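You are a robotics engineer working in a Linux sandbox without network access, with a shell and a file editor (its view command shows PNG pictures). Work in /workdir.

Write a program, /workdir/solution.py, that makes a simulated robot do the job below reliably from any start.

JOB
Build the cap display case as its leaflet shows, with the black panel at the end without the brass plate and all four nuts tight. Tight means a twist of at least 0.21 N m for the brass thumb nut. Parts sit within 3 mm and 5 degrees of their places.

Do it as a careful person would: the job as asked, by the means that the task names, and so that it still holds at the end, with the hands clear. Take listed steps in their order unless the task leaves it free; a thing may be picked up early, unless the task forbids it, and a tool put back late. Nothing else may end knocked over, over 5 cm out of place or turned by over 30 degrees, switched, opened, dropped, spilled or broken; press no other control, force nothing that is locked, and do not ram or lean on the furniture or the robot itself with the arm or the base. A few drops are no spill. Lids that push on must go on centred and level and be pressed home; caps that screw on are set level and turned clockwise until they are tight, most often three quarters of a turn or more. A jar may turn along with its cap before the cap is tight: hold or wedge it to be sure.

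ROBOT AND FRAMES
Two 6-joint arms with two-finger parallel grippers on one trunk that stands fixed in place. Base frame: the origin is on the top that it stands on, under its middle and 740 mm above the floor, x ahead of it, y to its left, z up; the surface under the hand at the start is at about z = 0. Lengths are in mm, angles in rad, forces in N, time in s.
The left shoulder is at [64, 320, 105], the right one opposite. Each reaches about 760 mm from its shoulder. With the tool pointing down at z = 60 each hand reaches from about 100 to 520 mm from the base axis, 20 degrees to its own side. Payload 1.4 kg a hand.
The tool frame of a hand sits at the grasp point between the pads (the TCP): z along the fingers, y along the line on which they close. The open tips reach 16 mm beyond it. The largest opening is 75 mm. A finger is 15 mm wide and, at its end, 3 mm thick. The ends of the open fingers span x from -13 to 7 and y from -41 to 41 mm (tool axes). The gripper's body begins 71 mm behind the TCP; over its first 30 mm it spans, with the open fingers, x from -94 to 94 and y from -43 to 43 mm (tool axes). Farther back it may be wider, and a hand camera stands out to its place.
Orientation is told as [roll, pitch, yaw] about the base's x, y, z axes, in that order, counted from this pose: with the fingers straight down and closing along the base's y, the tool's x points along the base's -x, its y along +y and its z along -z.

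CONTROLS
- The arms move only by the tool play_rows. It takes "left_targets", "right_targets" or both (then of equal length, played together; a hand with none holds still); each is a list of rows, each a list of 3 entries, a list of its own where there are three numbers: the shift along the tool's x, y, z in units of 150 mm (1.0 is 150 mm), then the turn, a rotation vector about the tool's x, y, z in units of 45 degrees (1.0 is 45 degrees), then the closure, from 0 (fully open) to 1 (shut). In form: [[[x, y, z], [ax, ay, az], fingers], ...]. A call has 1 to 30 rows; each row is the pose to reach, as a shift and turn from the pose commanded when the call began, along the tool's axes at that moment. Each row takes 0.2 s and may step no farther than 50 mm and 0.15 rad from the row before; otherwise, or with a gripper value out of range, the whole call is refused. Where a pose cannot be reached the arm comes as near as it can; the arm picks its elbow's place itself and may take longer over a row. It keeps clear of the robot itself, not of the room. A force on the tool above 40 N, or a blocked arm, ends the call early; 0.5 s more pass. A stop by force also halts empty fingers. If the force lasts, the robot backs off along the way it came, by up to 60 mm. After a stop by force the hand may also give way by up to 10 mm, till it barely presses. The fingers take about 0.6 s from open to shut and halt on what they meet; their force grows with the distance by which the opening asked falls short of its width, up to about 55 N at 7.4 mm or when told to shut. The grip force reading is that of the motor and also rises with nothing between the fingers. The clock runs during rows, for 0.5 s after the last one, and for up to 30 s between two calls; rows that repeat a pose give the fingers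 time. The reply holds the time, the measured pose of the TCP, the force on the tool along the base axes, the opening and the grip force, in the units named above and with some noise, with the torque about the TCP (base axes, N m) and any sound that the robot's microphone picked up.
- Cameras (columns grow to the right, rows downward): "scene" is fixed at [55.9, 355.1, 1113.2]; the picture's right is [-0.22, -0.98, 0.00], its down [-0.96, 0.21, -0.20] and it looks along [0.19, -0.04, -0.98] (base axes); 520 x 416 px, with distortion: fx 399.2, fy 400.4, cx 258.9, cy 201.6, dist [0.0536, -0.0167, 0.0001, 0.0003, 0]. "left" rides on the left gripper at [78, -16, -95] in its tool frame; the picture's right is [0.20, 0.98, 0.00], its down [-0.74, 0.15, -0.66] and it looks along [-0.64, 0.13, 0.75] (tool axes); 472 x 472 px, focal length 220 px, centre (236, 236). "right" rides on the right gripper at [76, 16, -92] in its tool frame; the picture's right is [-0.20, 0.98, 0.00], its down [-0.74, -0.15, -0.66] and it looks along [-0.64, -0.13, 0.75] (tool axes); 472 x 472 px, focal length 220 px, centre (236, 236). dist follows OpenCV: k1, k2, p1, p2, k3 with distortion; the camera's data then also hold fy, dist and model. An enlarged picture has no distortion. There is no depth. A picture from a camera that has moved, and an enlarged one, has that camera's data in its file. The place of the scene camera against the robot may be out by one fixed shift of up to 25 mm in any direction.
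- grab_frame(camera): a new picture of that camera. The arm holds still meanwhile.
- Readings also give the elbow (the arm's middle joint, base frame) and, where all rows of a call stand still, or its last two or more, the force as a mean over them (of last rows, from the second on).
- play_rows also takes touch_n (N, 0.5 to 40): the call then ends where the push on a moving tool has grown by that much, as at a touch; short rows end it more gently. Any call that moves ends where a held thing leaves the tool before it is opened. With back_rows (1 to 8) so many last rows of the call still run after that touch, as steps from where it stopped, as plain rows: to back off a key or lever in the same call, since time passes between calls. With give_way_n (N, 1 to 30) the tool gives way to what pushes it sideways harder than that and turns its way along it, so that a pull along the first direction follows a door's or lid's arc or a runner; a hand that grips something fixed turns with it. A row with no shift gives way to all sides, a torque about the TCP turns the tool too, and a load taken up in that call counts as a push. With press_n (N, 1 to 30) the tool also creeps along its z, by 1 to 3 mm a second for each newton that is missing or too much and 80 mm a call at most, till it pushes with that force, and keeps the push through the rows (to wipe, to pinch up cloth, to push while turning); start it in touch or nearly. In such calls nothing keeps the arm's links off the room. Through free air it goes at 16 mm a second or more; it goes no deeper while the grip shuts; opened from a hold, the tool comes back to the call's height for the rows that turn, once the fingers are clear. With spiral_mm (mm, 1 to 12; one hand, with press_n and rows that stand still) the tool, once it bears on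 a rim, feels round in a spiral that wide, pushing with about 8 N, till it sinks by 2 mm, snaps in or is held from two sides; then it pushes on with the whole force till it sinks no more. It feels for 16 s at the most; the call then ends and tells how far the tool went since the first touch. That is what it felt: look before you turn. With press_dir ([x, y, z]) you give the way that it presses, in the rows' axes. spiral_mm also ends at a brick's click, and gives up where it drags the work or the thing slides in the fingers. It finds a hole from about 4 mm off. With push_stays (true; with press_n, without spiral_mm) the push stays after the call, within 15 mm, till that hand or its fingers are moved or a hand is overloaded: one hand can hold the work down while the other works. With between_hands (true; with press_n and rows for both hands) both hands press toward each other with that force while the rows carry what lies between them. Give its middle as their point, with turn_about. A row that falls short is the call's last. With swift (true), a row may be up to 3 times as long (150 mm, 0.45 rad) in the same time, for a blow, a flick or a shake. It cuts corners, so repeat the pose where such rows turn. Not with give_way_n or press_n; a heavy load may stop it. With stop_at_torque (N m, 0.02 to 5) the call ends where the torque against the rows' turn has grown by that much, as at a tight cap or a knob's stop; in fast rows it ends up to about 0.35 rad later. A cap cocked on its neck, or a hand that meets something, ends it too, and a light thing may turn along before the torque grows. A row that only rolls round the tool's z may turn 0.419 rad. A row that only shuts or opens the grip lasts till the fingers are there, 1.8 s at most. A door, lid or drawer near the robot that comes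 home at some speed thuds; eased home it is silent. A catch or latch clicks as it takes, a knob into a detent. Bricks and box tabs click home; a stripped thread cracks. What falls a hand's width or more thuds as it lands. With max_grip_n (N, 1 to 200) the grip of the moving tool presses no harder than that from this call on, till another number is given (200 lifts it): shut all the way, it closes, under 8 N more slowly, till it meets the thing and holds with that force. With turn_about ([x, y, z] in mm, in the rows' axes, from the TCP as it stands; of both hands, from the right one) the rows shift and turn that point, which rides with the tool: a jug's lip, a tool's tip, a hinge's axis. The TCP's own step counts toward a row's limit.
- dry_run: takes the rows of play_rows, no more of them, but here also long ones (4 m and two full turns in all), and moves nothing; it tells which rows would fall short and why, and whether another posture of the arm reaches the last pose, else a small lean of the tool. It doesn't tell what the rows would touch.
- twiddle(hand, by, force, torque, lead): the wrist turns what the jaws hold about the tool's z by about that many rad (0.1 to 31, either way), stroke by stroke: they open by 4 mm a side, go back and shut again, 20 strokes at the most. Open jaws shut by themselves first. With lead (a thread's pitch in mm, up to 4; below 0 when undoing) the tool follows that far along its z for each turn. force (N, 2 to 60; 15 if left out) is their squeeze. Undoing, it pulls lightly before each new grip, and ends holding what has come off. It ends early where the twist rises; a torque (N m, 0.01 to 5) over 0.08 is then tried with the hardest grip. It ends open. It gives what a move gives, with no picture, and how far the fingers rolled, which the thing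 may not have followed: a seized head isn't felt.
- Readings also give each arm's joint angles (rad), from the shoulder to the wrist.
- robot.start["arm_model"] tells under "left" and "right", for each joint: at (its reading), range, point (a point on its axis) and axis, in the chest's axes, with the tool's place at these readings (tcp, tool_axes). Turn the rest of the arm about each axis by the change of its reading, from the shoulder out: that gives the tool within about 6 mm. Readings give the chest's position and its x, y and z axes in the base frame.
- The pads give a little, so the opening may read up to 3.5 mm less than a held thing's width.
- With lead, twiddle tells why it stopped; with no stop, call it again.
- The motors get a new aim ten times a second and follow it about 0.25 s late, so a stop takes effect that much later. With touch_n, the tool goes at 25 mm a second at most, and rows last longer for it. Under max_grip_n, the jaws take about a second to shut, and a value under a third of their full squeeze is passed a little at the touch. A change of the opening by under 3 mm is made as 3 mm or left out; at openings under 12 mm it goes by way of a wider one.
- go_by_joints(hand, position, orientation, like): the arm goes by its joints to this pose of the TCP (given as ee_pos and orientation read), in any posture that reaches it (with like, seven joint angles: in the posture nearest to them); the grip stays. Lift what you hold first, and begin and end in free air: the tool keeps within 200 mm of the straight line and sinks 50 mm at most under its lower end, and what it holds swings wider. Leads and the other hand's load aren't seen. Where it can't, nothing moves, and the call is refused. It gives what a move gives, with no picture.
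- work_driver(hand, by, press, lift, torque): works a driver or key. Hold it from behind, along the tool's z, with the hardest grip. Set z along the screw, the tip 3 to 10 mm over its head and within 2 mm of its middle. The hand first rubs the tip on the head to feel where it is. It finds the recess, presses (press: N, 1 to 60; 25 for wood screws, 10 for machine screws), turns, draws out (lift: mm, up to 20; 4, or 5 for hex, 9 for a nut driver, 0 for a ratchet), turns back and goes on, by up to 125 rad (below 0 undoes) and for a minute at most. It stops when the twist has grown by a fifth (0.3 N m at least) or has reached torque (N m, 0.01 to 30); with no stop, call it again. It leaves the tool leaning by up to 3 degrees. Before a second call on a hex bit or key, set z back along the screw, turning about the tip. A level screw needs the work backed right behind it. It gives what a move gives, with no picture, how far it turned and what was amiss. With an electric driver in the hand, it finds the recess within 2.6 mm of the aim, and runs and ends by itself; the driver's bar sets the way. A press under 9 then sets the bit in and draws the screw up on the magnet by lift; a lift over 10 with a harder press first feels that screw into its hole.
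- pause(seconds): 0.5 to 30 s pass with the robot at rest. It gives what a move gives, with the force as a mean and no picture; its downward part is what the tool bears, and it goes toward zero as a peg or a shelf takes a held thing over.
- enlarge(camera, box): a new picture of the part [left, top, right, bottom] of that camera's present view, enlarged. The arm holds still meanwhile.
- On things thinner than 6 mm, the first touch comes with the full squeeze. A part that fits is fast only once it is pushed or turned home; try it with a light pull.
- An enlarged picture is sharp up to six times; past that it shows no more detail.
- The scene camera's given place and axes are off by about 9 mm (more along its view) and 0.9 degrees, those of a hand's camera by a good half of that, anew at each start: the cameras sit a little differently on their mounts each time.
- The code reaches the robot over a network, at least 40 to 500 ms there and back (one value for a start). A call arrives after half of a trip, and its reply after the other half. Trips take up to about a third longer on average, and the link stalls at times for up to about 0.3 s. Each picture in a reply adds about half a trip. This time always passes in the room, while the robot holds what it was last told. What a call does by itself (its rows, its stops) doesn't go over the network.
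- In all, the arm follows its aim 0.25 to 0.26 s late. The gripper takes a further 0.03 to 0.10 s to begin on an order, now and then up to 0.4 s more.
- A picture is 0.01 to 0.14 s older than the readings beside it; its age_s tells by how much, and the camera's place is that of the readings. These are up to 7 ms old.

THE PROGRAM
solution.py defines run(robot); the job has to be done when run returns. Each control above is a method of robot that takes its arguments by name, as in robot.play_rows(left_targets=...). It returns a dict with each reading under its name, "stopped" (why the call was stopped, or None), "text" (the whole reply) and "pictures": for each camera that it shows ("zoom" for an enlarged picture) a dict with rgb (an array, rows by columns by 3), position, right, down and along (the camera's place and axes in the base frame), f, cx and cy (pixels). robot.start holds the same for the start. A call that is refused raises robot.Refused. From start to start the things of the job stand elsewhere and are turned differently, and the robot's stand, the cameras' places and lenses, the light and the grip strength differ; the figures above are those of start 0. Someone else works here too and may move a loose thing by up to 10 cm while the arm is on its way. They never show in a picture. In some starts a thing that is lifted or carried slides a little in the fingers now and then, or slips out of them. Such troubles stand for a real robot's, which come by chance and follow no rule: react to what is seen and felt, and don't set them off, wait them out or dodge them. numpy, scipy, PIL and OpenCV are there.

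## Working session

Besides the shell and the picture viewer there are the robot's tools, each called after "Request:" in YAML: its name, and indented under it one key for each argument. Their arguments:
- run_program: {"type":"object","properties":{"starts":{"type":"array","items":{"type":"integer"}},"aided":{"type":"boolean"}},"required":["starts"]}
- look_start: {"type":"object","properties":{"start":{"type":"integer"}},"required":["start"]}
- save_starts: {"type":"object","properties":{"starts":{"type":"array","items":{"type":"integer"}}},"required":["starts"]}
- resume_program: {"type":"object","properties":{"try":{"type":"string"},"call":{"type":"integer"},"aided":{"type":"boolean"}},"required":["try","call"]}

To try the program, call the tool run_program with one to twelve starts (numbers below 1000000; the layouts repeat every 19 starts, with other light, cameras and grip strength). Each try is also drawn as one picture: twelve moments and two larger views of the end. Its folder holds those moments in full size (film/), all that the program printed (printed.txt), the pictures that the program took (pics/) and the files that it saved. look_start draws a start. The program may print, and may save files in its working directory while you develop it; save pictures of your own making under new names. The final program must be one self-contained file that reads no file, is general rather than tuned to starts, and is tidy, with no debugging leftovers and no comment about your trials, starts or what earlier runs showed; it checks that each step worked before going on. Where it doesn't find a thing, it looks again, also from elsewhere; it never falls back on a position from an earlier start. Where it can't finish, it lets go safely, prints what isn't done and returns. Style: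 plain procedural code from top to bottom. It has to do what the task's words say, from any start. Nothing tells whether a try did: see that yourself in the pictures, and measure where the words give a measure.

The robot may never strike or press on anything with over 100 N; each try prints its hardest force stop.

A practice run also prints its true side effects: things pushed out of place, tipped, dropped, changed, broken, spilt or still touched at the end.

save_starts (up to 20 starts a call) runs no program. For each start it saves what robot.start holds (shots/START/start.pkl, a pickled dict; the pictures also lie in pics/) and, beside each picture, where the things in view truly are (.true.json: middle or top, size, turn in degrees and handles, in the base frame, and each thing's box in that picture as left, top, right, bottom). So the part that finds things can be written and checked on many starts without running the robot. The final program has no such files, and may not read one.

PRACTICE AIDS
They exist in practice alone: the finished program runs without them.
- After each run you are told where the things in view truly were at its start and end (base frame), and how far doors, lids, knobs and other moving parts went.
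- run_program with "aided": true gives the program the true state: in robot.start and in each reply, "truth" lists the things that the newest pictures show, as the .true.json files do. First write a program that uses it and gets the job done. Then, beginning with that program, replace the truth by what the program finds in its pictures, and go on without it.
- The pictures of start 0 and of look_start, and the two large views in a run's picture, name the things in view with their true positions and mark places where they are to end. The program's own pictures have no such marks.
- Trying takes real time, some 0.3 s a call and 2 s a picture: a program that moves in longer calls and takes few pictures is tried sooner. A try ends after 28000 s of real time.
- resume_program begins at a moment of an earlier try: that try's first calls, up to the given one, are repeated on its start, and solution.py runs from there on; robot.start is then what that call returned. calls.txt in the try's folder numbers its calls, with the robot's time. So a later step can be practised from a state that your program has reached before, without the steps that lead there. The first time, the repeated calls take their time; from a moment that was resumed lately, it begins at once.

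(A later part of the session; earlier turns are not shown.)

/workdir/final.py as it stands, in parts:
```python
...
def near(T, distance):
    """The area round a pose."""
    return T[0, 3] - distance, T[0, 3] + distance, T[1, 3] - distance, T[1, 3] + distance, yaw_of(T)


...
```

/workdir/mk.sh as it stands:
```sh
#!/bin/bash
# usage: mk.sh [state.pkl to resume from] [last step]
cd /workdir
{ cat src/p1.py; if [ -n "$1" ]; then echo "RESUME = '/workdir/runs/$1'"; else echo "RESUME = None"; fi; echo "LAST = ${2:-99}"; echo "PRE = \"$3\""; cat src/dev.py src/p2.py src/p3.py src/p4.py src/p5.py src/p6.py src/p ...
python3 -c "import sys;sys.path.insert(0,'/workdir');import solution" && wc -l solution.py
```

View /workdir/tmp/b.png

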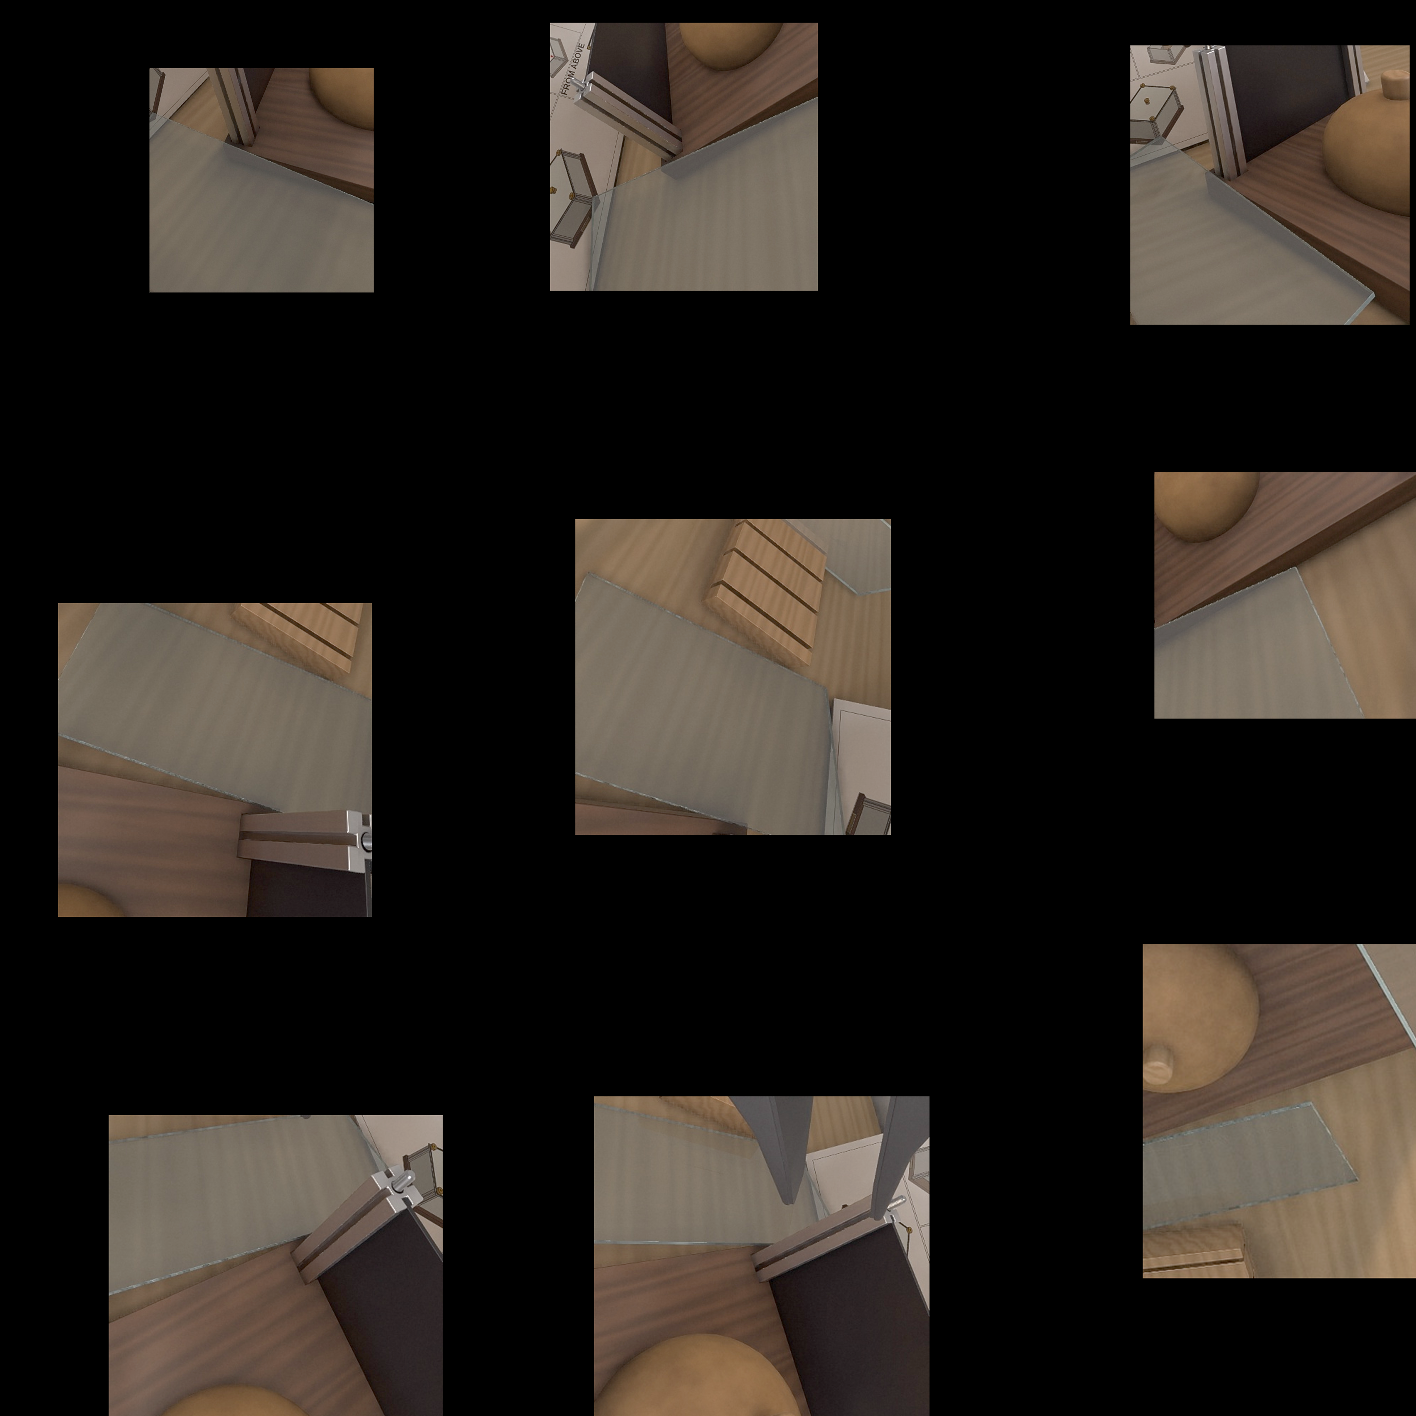

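View /workdir/tmp/a.png

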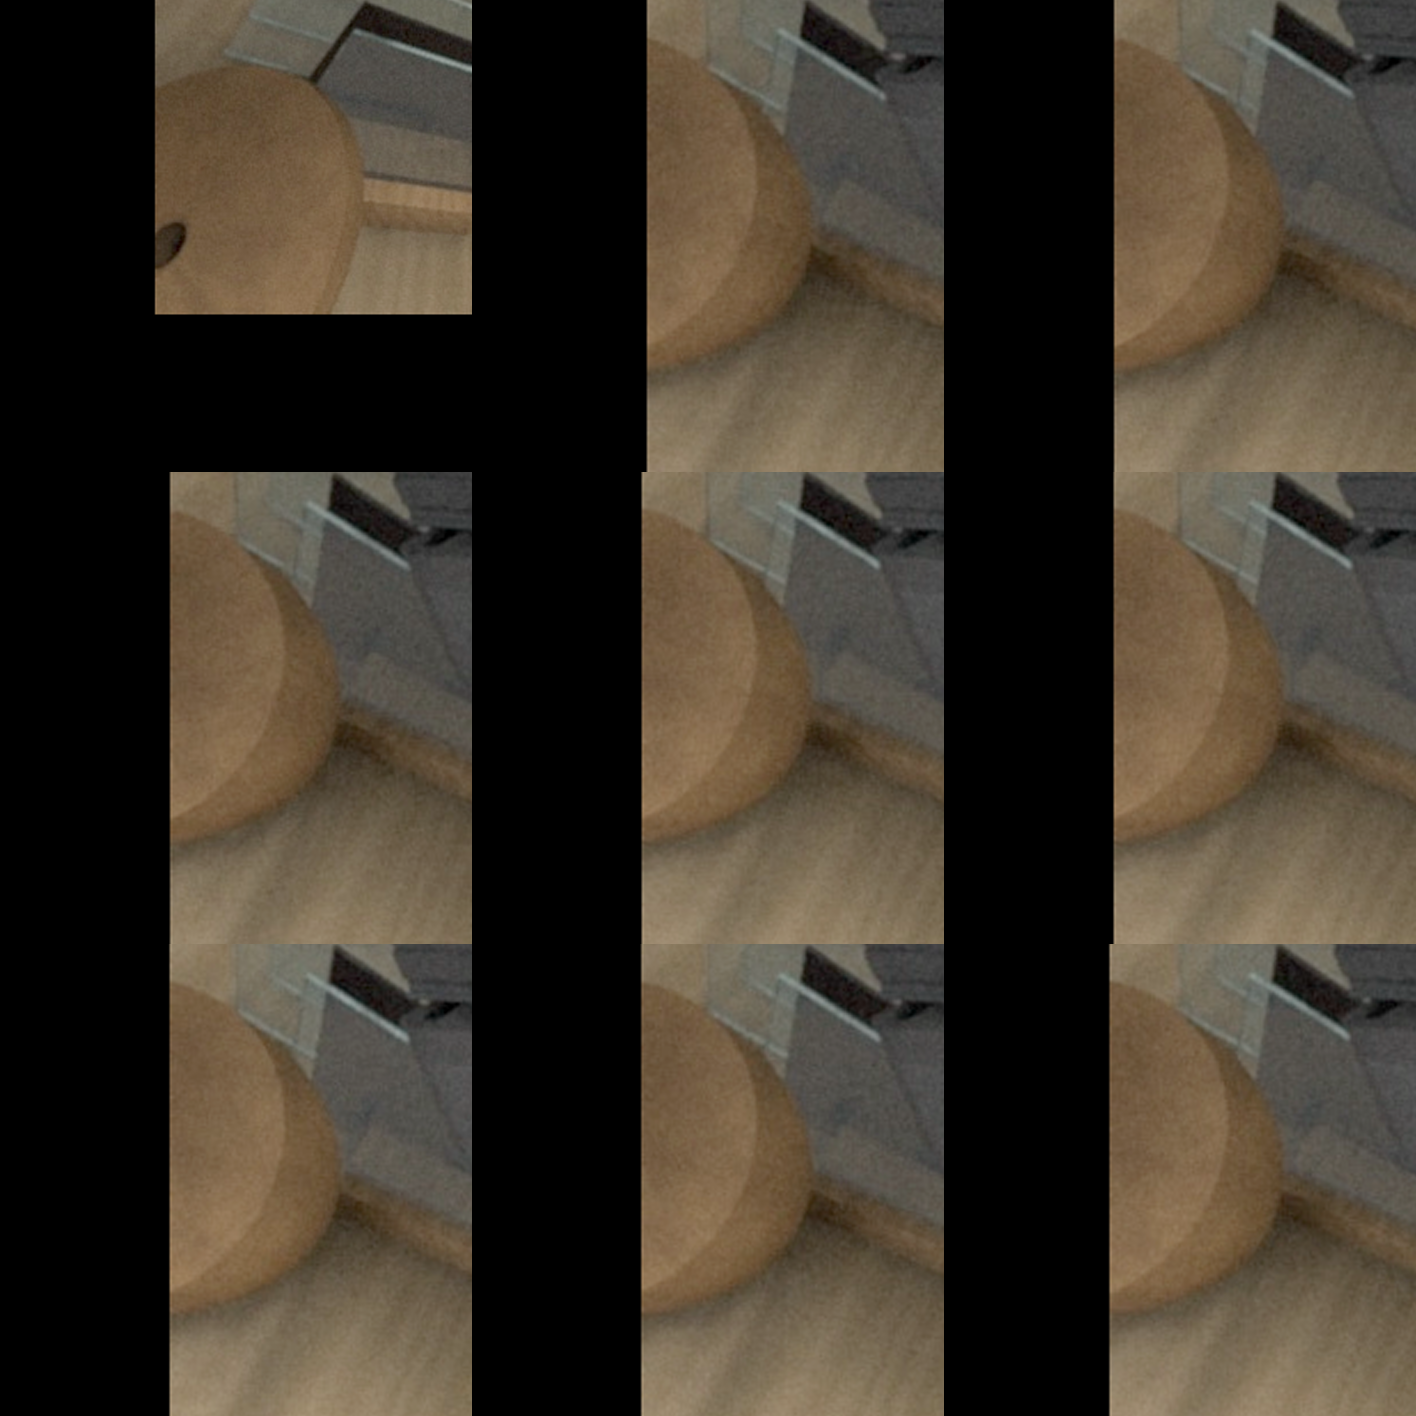

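```bash
cd /workdir; python3 - <<'E'
import glob,re
tot=0
for d in sorted(glob.glob('runs/0*')):
    try: L=open(d+'/out.txt').read().split('\n')
    except: continue
    if not any('STEP 0' in l for l in L[:3]): continue
    last=max([int(l.split()[2]) for l in L if ' STEP ' in l])
    if last<5: continue
    tot+=1
    step='';n=0;ev=[]
    for i,l in enumerate(L):
        if ' STEP ' in l: step=' '.join(l.split()[3:6])
        if ' lifted ' in l: n+=1; lift=int(l[1:l.index(']')])
        if 'STOPPED' in l and 'left the tool' in l:
            ev.append('%s(carry %d, +%d calls%s)'%(step,n,int(l[1:l.index(']')])-lift,', thud' if 'thud' in L[i+1] else ''))
    if ev: print(d[5:],'last',last,'carries',n,ev)
print(tot)
E
```

```text
027_start8 last 7 carries 7 ['gathering the nuts(carry 4, +4 calls, thud)', 'a post(carry 7, +2 calls, thud)']
029_start23 last 19 carries 18 ['gathering the nuts(carry 2, +2 calls, thud)']
029_start28 last 11 carries 12 ['gathering the nuts(carry 1, +19 calls)', 'gathering the nuts(carry 3, +22 calls)']
029_start29 last 19 carries 19 ['post 2(carry 7, +2 calls, thud)']
029_start33 last 11 carries 13 ['gathering the nuts(carry 1, +1 calls)', 'gathering the nuts(carry 2, +22 calls)', 'gathering the nuts(carry 4, +2 calls, thud)']
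032_start45 last 19 carries 18 ['nut 4(carry 17, +179 calls)']
032_start46 last 19 carries 19 ['nut 2(carry 16, +1 calls)']
032_start48 last 19 carries 19 ['gathering the nuts(carry 2, +3 calls, thud)', 'the cap block(carry 5, +1 calls)']
035_start43 last 16 carries 21 ['gathering the nuts(carry 3, +1 calls)', 'gathering the nuts(carry 4, +3 calls, thud)']
035_start55 last 7 carries 7 ['post 2(carry 7, +2 calls, thud)']
035_start66 last 19 carries 20 ['gathering the nuts(carry 2, +1 calls)', 'gathering the nuts(carry 4, +1 calls)']
041_start59 last 12 carries 13 ['post 3(carry 8, +2 calls, thud)', 'long panel 1(carry 13, +3 calls, thud)']
041_start65 last 5 carries 5 ['the cap block(carry 5, +3 calls, thud)']
041_start67 last 19 carries 19 ['the cap block(carry 5, +1 calls)']
50
```

```bash
cd /workdir; python3 - <<'E'
import glob,re,numpy as np
rows=[]
for d in sorted(glob.glob('runs/03[25]*')+glob.glob('runs/041*')):
    try: L=open(d+'/out.txt').read().split('\n')
    except: continue
    cur=[]
    for l in L:
        if ' twist ' in l: cur.append([float(x) for x in l.split()[2:5]])
        if 'confirm nut' in l and cur:
            c=np.array(cur); near=c[c[:,0]<0.8]
            rows.append((d[5:],c[-1,0],np.median(near[:-4,1]),near[:-4,1].max(),c[-4:,1].round(2).tolist(),l.split('[')[2].split(']')[0].split()[-1])); cur=[]
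r=np.array([x[1:4] for x in rows]); print(len(rows)); print('turns left',np.percentile(r[:,0],[0,5,50,95,100])); print('baseline',np.percentile(r[:,1],[0,5,50,95,100])); print('max before',np.percentile(r[:,2],[0,5,50,95,100]))
net=np.array([x[4][-1]-x[2] for x in rows]); print('net',np.percentile(net,[0,5,50,95,100]))
for x in sorted(rows,key=lambda x:x[4][-1]-x[2])[:8]: print(x)
E
```

```text
108
turns left [-0.6    -0.51    0.06    0.3965  0.53  ]
baseline [0.02 0.03 0.04 0.06 0.07]
max before [0.08   0.11   0.18   0.3265 0.46  ]
net [0.41   0.4235 0.48   0.5865 0.72  ]
('035_start54', np.float64(0.02), np.float64(0.06), np.float64(0.24), [0.14, 0.36, 0.42, 0.47], '147.1')
('041_start74', np.float64(0.1), np.float64(0.07), np.float64(0.17), [0.18, 0.28, 0.37, 0.48], '146.8')
('032_start39', np.float64(0.12), np.float64(0.055), np.float64(0.15), [0.18, 0.23, 0.33, 0.47], '147.2')
('032_start47', np.float64(0.08), np.float64(0.055), np.float64(0.18), [0.38, 0.38, 0.42, 0.47], '148.')
('035_start54', np.float64(0.08), np.float64(0.05), np.float64(0.14), [0.24, 0.28, 0.37, 0.47], '147.3')
('035_start66', np.float64(0.14), np.float64(0.06), np.float64(0.18), [0.17, 0.27, 0.42, 0.48], '148.4')
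('032_start45', np.float64(0.09), np.float64(0.04), np.float64(0.16), [0.17, 0.29, 0.36, 0.47], '147.2')
('032_start48', np.float64(-0.13), np.float64(0.04), np.float64(0.36), [0.23, 0.07, 0.16, 0.47], '147.')
```

```bash
cd /workdir; grep CHECKPOINT runs/035_start43/out.txt | tail -2; ./mk.sh 035_start43/state16.pkl 99 "find_nuts(job)"
```

```text
[1574] CHECKPOINT 15 real 1492 s
[1588] CHECKPOINT 16 real 1505 s
2186 solution.py
```

Request:
resume_program:
  try: "035_start43"
  call: 1588

```text
start 43: the program crashed; ended at 2793 s after 194 calls; force stops 1, the hardest at 40 N; side effects: none; picture: runs/042_start43/film.png
truly, at the start (base frame, mm): case plinth middle [306.0, 211.0, 79.0], turned -93.0 degrees; slotted post middle [208.0, 630.0, 76.0], turned -102.0 degrees; slotted post middle [270.0, 617.0, 76.0], turned -102.0 degrees; slotted post middle [195.0, 567.0, 76.0], turned -102.0 degrees; slotted post middle [257.0, 554.0, 76.0], turned -102.0 degrees; short panel middle [347.0, 379.0, 67.0], turned 3.0 degrees; back panel middle [345.0, 411.0, 67.0], turned 3.0 degrees; long panel middle [343.0, 448.0, 67.0], turned 3.0 degrees; long panel middle [341.0, 486.0, 67.0], turned 3.0 degrees; cap block middle [596.0, 588.0, 41.0], turned -102.0 degrees; case lid middle [352.0, -44.0, 14.0], turned -90.0 degrees; brass thumb nut middle [319.0, -300.0, 7.0], turned 172.0 degrees; brass thumb nut middle [302.0, -245.0, 7.0], turned 147.0 degrees; brass thumb nut middle [451.0, -296.0, 7.0], turned -11.0 degrees; brass thumb nut middle [502.0, -217.0, 7.0], turned 62.0 degrees; button tin middle [388.0, -425.0, 13.0], turned -90.0 degrees
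truly, at the end (base frame, mm): case plinth middle [309.0, 97.0, 79.0], turned -73.0 degrees; slotted post middle [205.0, 631.0, 76.0], turned -100.0 degrees; slotted post middle [267.0, 619.0, 76.0], turned -99.0 degrees; slotted post middle [193.0, 568.0, 76.0], turned -100.0 degrees; slotted post middle [256.0, 556.0, 76.0], turned -100.0 degrees; short panel middle [287.0, 201.0, 26.0], turned -81.0 degrees; back panel middle [494.0, 316.0, 18.0], turned -86.0 degrees; long panel middle [306.0, 28.0, 26.0], turned -2.0 degrees; long panel middle [440.0, 495.0, 66.0], turned -1.0 degrees; cap block middle [558.0, 577.0, 41.0], turned -101.0 degrees; case lid middle [304.0, 85.0, 108.0], turned -73.0 degrees; brass thumb nut middle [198.0, 168.0, 37.0], turned 178.0 degrees; brass thumb nut middle [215.0, 181.0, 31.0], turned -139.0 degrees; brass thumb nut middle [331.0, 176.0, 41.0], turned 14.0 degrees; brass thumb nut middle [340.0, 201.0, 34.0], turned 121.0 degrees; cotton reel middle [235.0, -500.0, 21.0], turned 90.0 degrees
Traceback (most recent call last):
  File "solution.py", line 2173, in run
    exec(PRE)  # dev
    ~~~~^^^^^
  File "<string>", line 1, in <module>
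  File "solution.py", line 1876, in find_nuts
    find(job, NUT, 4, NUT_AREA, lambda T: norm((T - the_lid(job)['pose'])[:2, 3]) > 25)
    ~~~~^^^^^^^^^^^^^^^^^^^^^^^^^^^^^^^^^^^^^^^^^^^^^^^^^^^^^^^^^^^^^^^^^^^^^^^^^^^^^^^
  File "solution.py", line 1830, in find
    found = search(job, kind, count - len(built), home, last, built, allowed)
  File "solution.py", line 1210, in search
    try_places(form, seen if views else shots, area)
    ~~~~~~~~~~^^^^^^^^^^^^^^^^^^^^^^^^^^^^^^^^^^^^^^
  File "solution.py", line 1201, in try_places
    if not is_at(form, guess):
           ~~~~~^^^^^^^^^^^^^
  File "solution.py", line 1187, in is_at
    T, shots = locate(looker(job, kind, guess[1, 3]), form, guess, 2 if last else 0.5)
               ~~~~~~^^^^^^^^^^^^^^^^^^^^^^^^^^^^^^^^^^^^^^^^^^^^^^^^^^^^^^^^^^^^^^^^^
  File "solution.py", line 1167, in locate
    shots += look_round(arm, apply(T, np.vstack([kind['box'], kind['tops']])), 3, portions(kind, T))
             ~~~~~~~~~~^^^^^^^^^^^^^^^^^^^^^^^^^^^^^^^^^^^^^^^^^^^^^^^^^^^^^^^^^^^^^^^^^^^^^^^^^^^^^
  File "solution.py", line 1045, in look_round
    travel(arm, q, rest=2)
    ~~~~~~^^^^^^^^^^^^^^^^
  File "solution.py", line 435, in travel
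    play(arm, path + [goal] * rest)
    ~~~~^^^^^^^^^^^^^^^^^^^^^^^^^^^
  File "solution.py", line 388, in play
    raise Trouble('a pose is out of reach')
<run_path>.Trouble: a pose is out of reach
```

View /workdir/runs/042_start43/film.png

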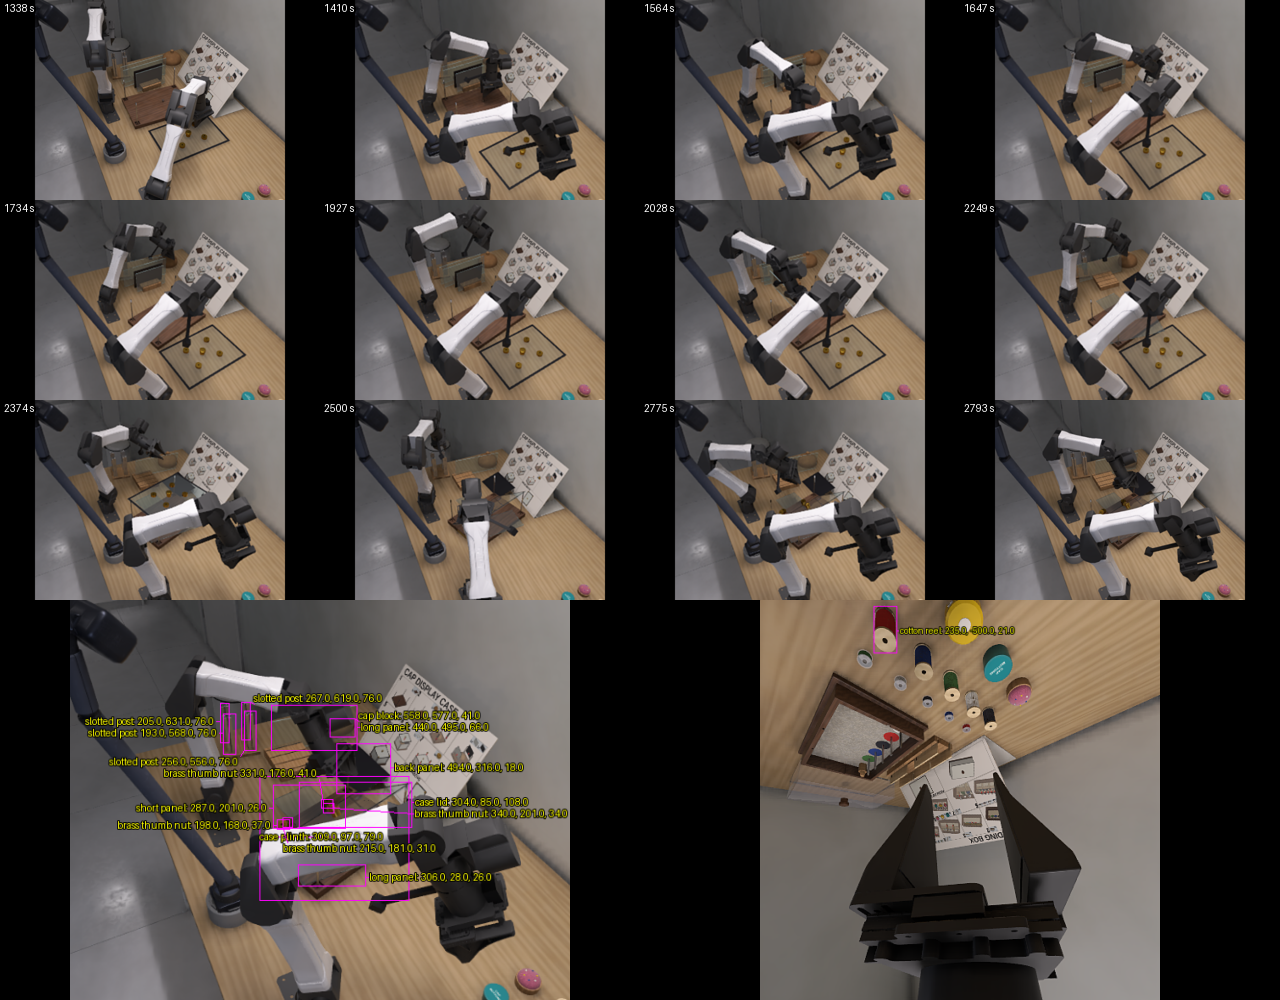

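```bash
cd /workdir; head -20 runs/042_start43/out.txt | cut -c1-160; cat runs/042_start43/printed.txt | head -5; diff <(head -1588 runs/035_start43/calls.txt) <(head -1588 runs/042_start43/calls.txt) | head -8
```

```text
[1599] collar 0.86
[1599] locate nut [266.4  31.1 145. ] d [-0.  0.  0.] [ 3.5  0.8 -2. ] yaw 12.8 lean [-0.  -0.1] agree 0.28 
[1599] collar 0.93
[1599] locate nut [264.2  42.5 165.3] d [180.   0.   0.] [ 1.8  1.  18.2] yaw 146.9 lean [ 0. -0.] agree 0.21 
[1608] collar 0.88
[1608] locate nut [241.4 116.5 166. ] d [180.    0.1  -0. ] [-0.6 -3.3 18.8] yaw -57.1 lean [0.  0.1] agree 0.22 
[1618] collar 0.87
[1618] locate nut [380.6  62.2 162.9] d [-180.    -0.1   -0. ] [ 1.8 -0.  15.7] yaw 0.4 lean [-0.  0.] agree 0.26 
[1629] collar 0.78
[1629] locate nut [350.3 152.7 148.9] d [ 0. -0. -0.] [-2.9 -1.1  1.7] yaw 0.6 lean [-0. -0.] agree 0.25 
[1629] SURVEY nut 10 [ 133.12  393.12 -100.47  159.53    0.22] (0, 147.2, 24.0)
[1658] locate nut [205.4 167.1  43.6] d [ 100.5   42.1 -100.5] [ 5.8  6.4 19.6] yaw -121.8 lean [-30.2 -48.7] agree 0.49 
[1658] locate nut [210.6 171.8  36.3] d [ 117.6   18.6 -117.6] [ 8.7  2.8 12.3] yaw -149.3 lean [-49.2 -29.3] agree 0.49 
[1668] locate nut [204.2 171.4  38.5] d [-3.7 -0.   0. ] [ 5.1 -3.3 -3. ] yaw -118.1 lean [-27.  -50.6] agree 0.46 
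[1668] collar 1.05
[1668] locate nut [215.9 177.7  39.3] d [-180.    -2.9    0. ] [ 1.7  2.3 15.3] yaw 37.0 lean [-0.  0.] agree 0.57 
[1678] locate nut [287.4  90.1 157.3] d [ 86.2  56.6 -86.1] [ 6.9 11.3 10.1] yaw -100.7 lean [-10.6 -56.3] agree 0.32 
[1678] locate nut [287.8  89.4 158.1] d [ 81.1  60.8 -81.1] [ 3.4  9.8 10.9] yaw -93.5 lean [ -3.5 -57.2] agree 0.33 
[1687] locate nut [337.9  92.2  18.6] d [-62.7  73.3  62.7] [-3.2 -8.8 18.6] yaw 93.8 lean [-3.8 57.2] agree 0.33 
[1687] locate nut [330.1  91.7  16.1] d [ 61.2  74.1 -61.2] [-3.5  5.5 16.1] yaw -66.3 lean [ 23.  -52.5] agree 0.30 
Traceback (most recent call last):
972,1588c972,1588
< 972 1618.9 s play_rows
< 973 1625.5 s play_rows
< 974 1631.8 s play_rows
< 975 1635.6 s play_rows
< 976 1635.7 s grab_frame
< 977 1635.7 s enlarge
< 978 1635.8 s enlarge
```

```bash
cd /workdir; ./mk.sh
```

```text
2186 solution.py
```

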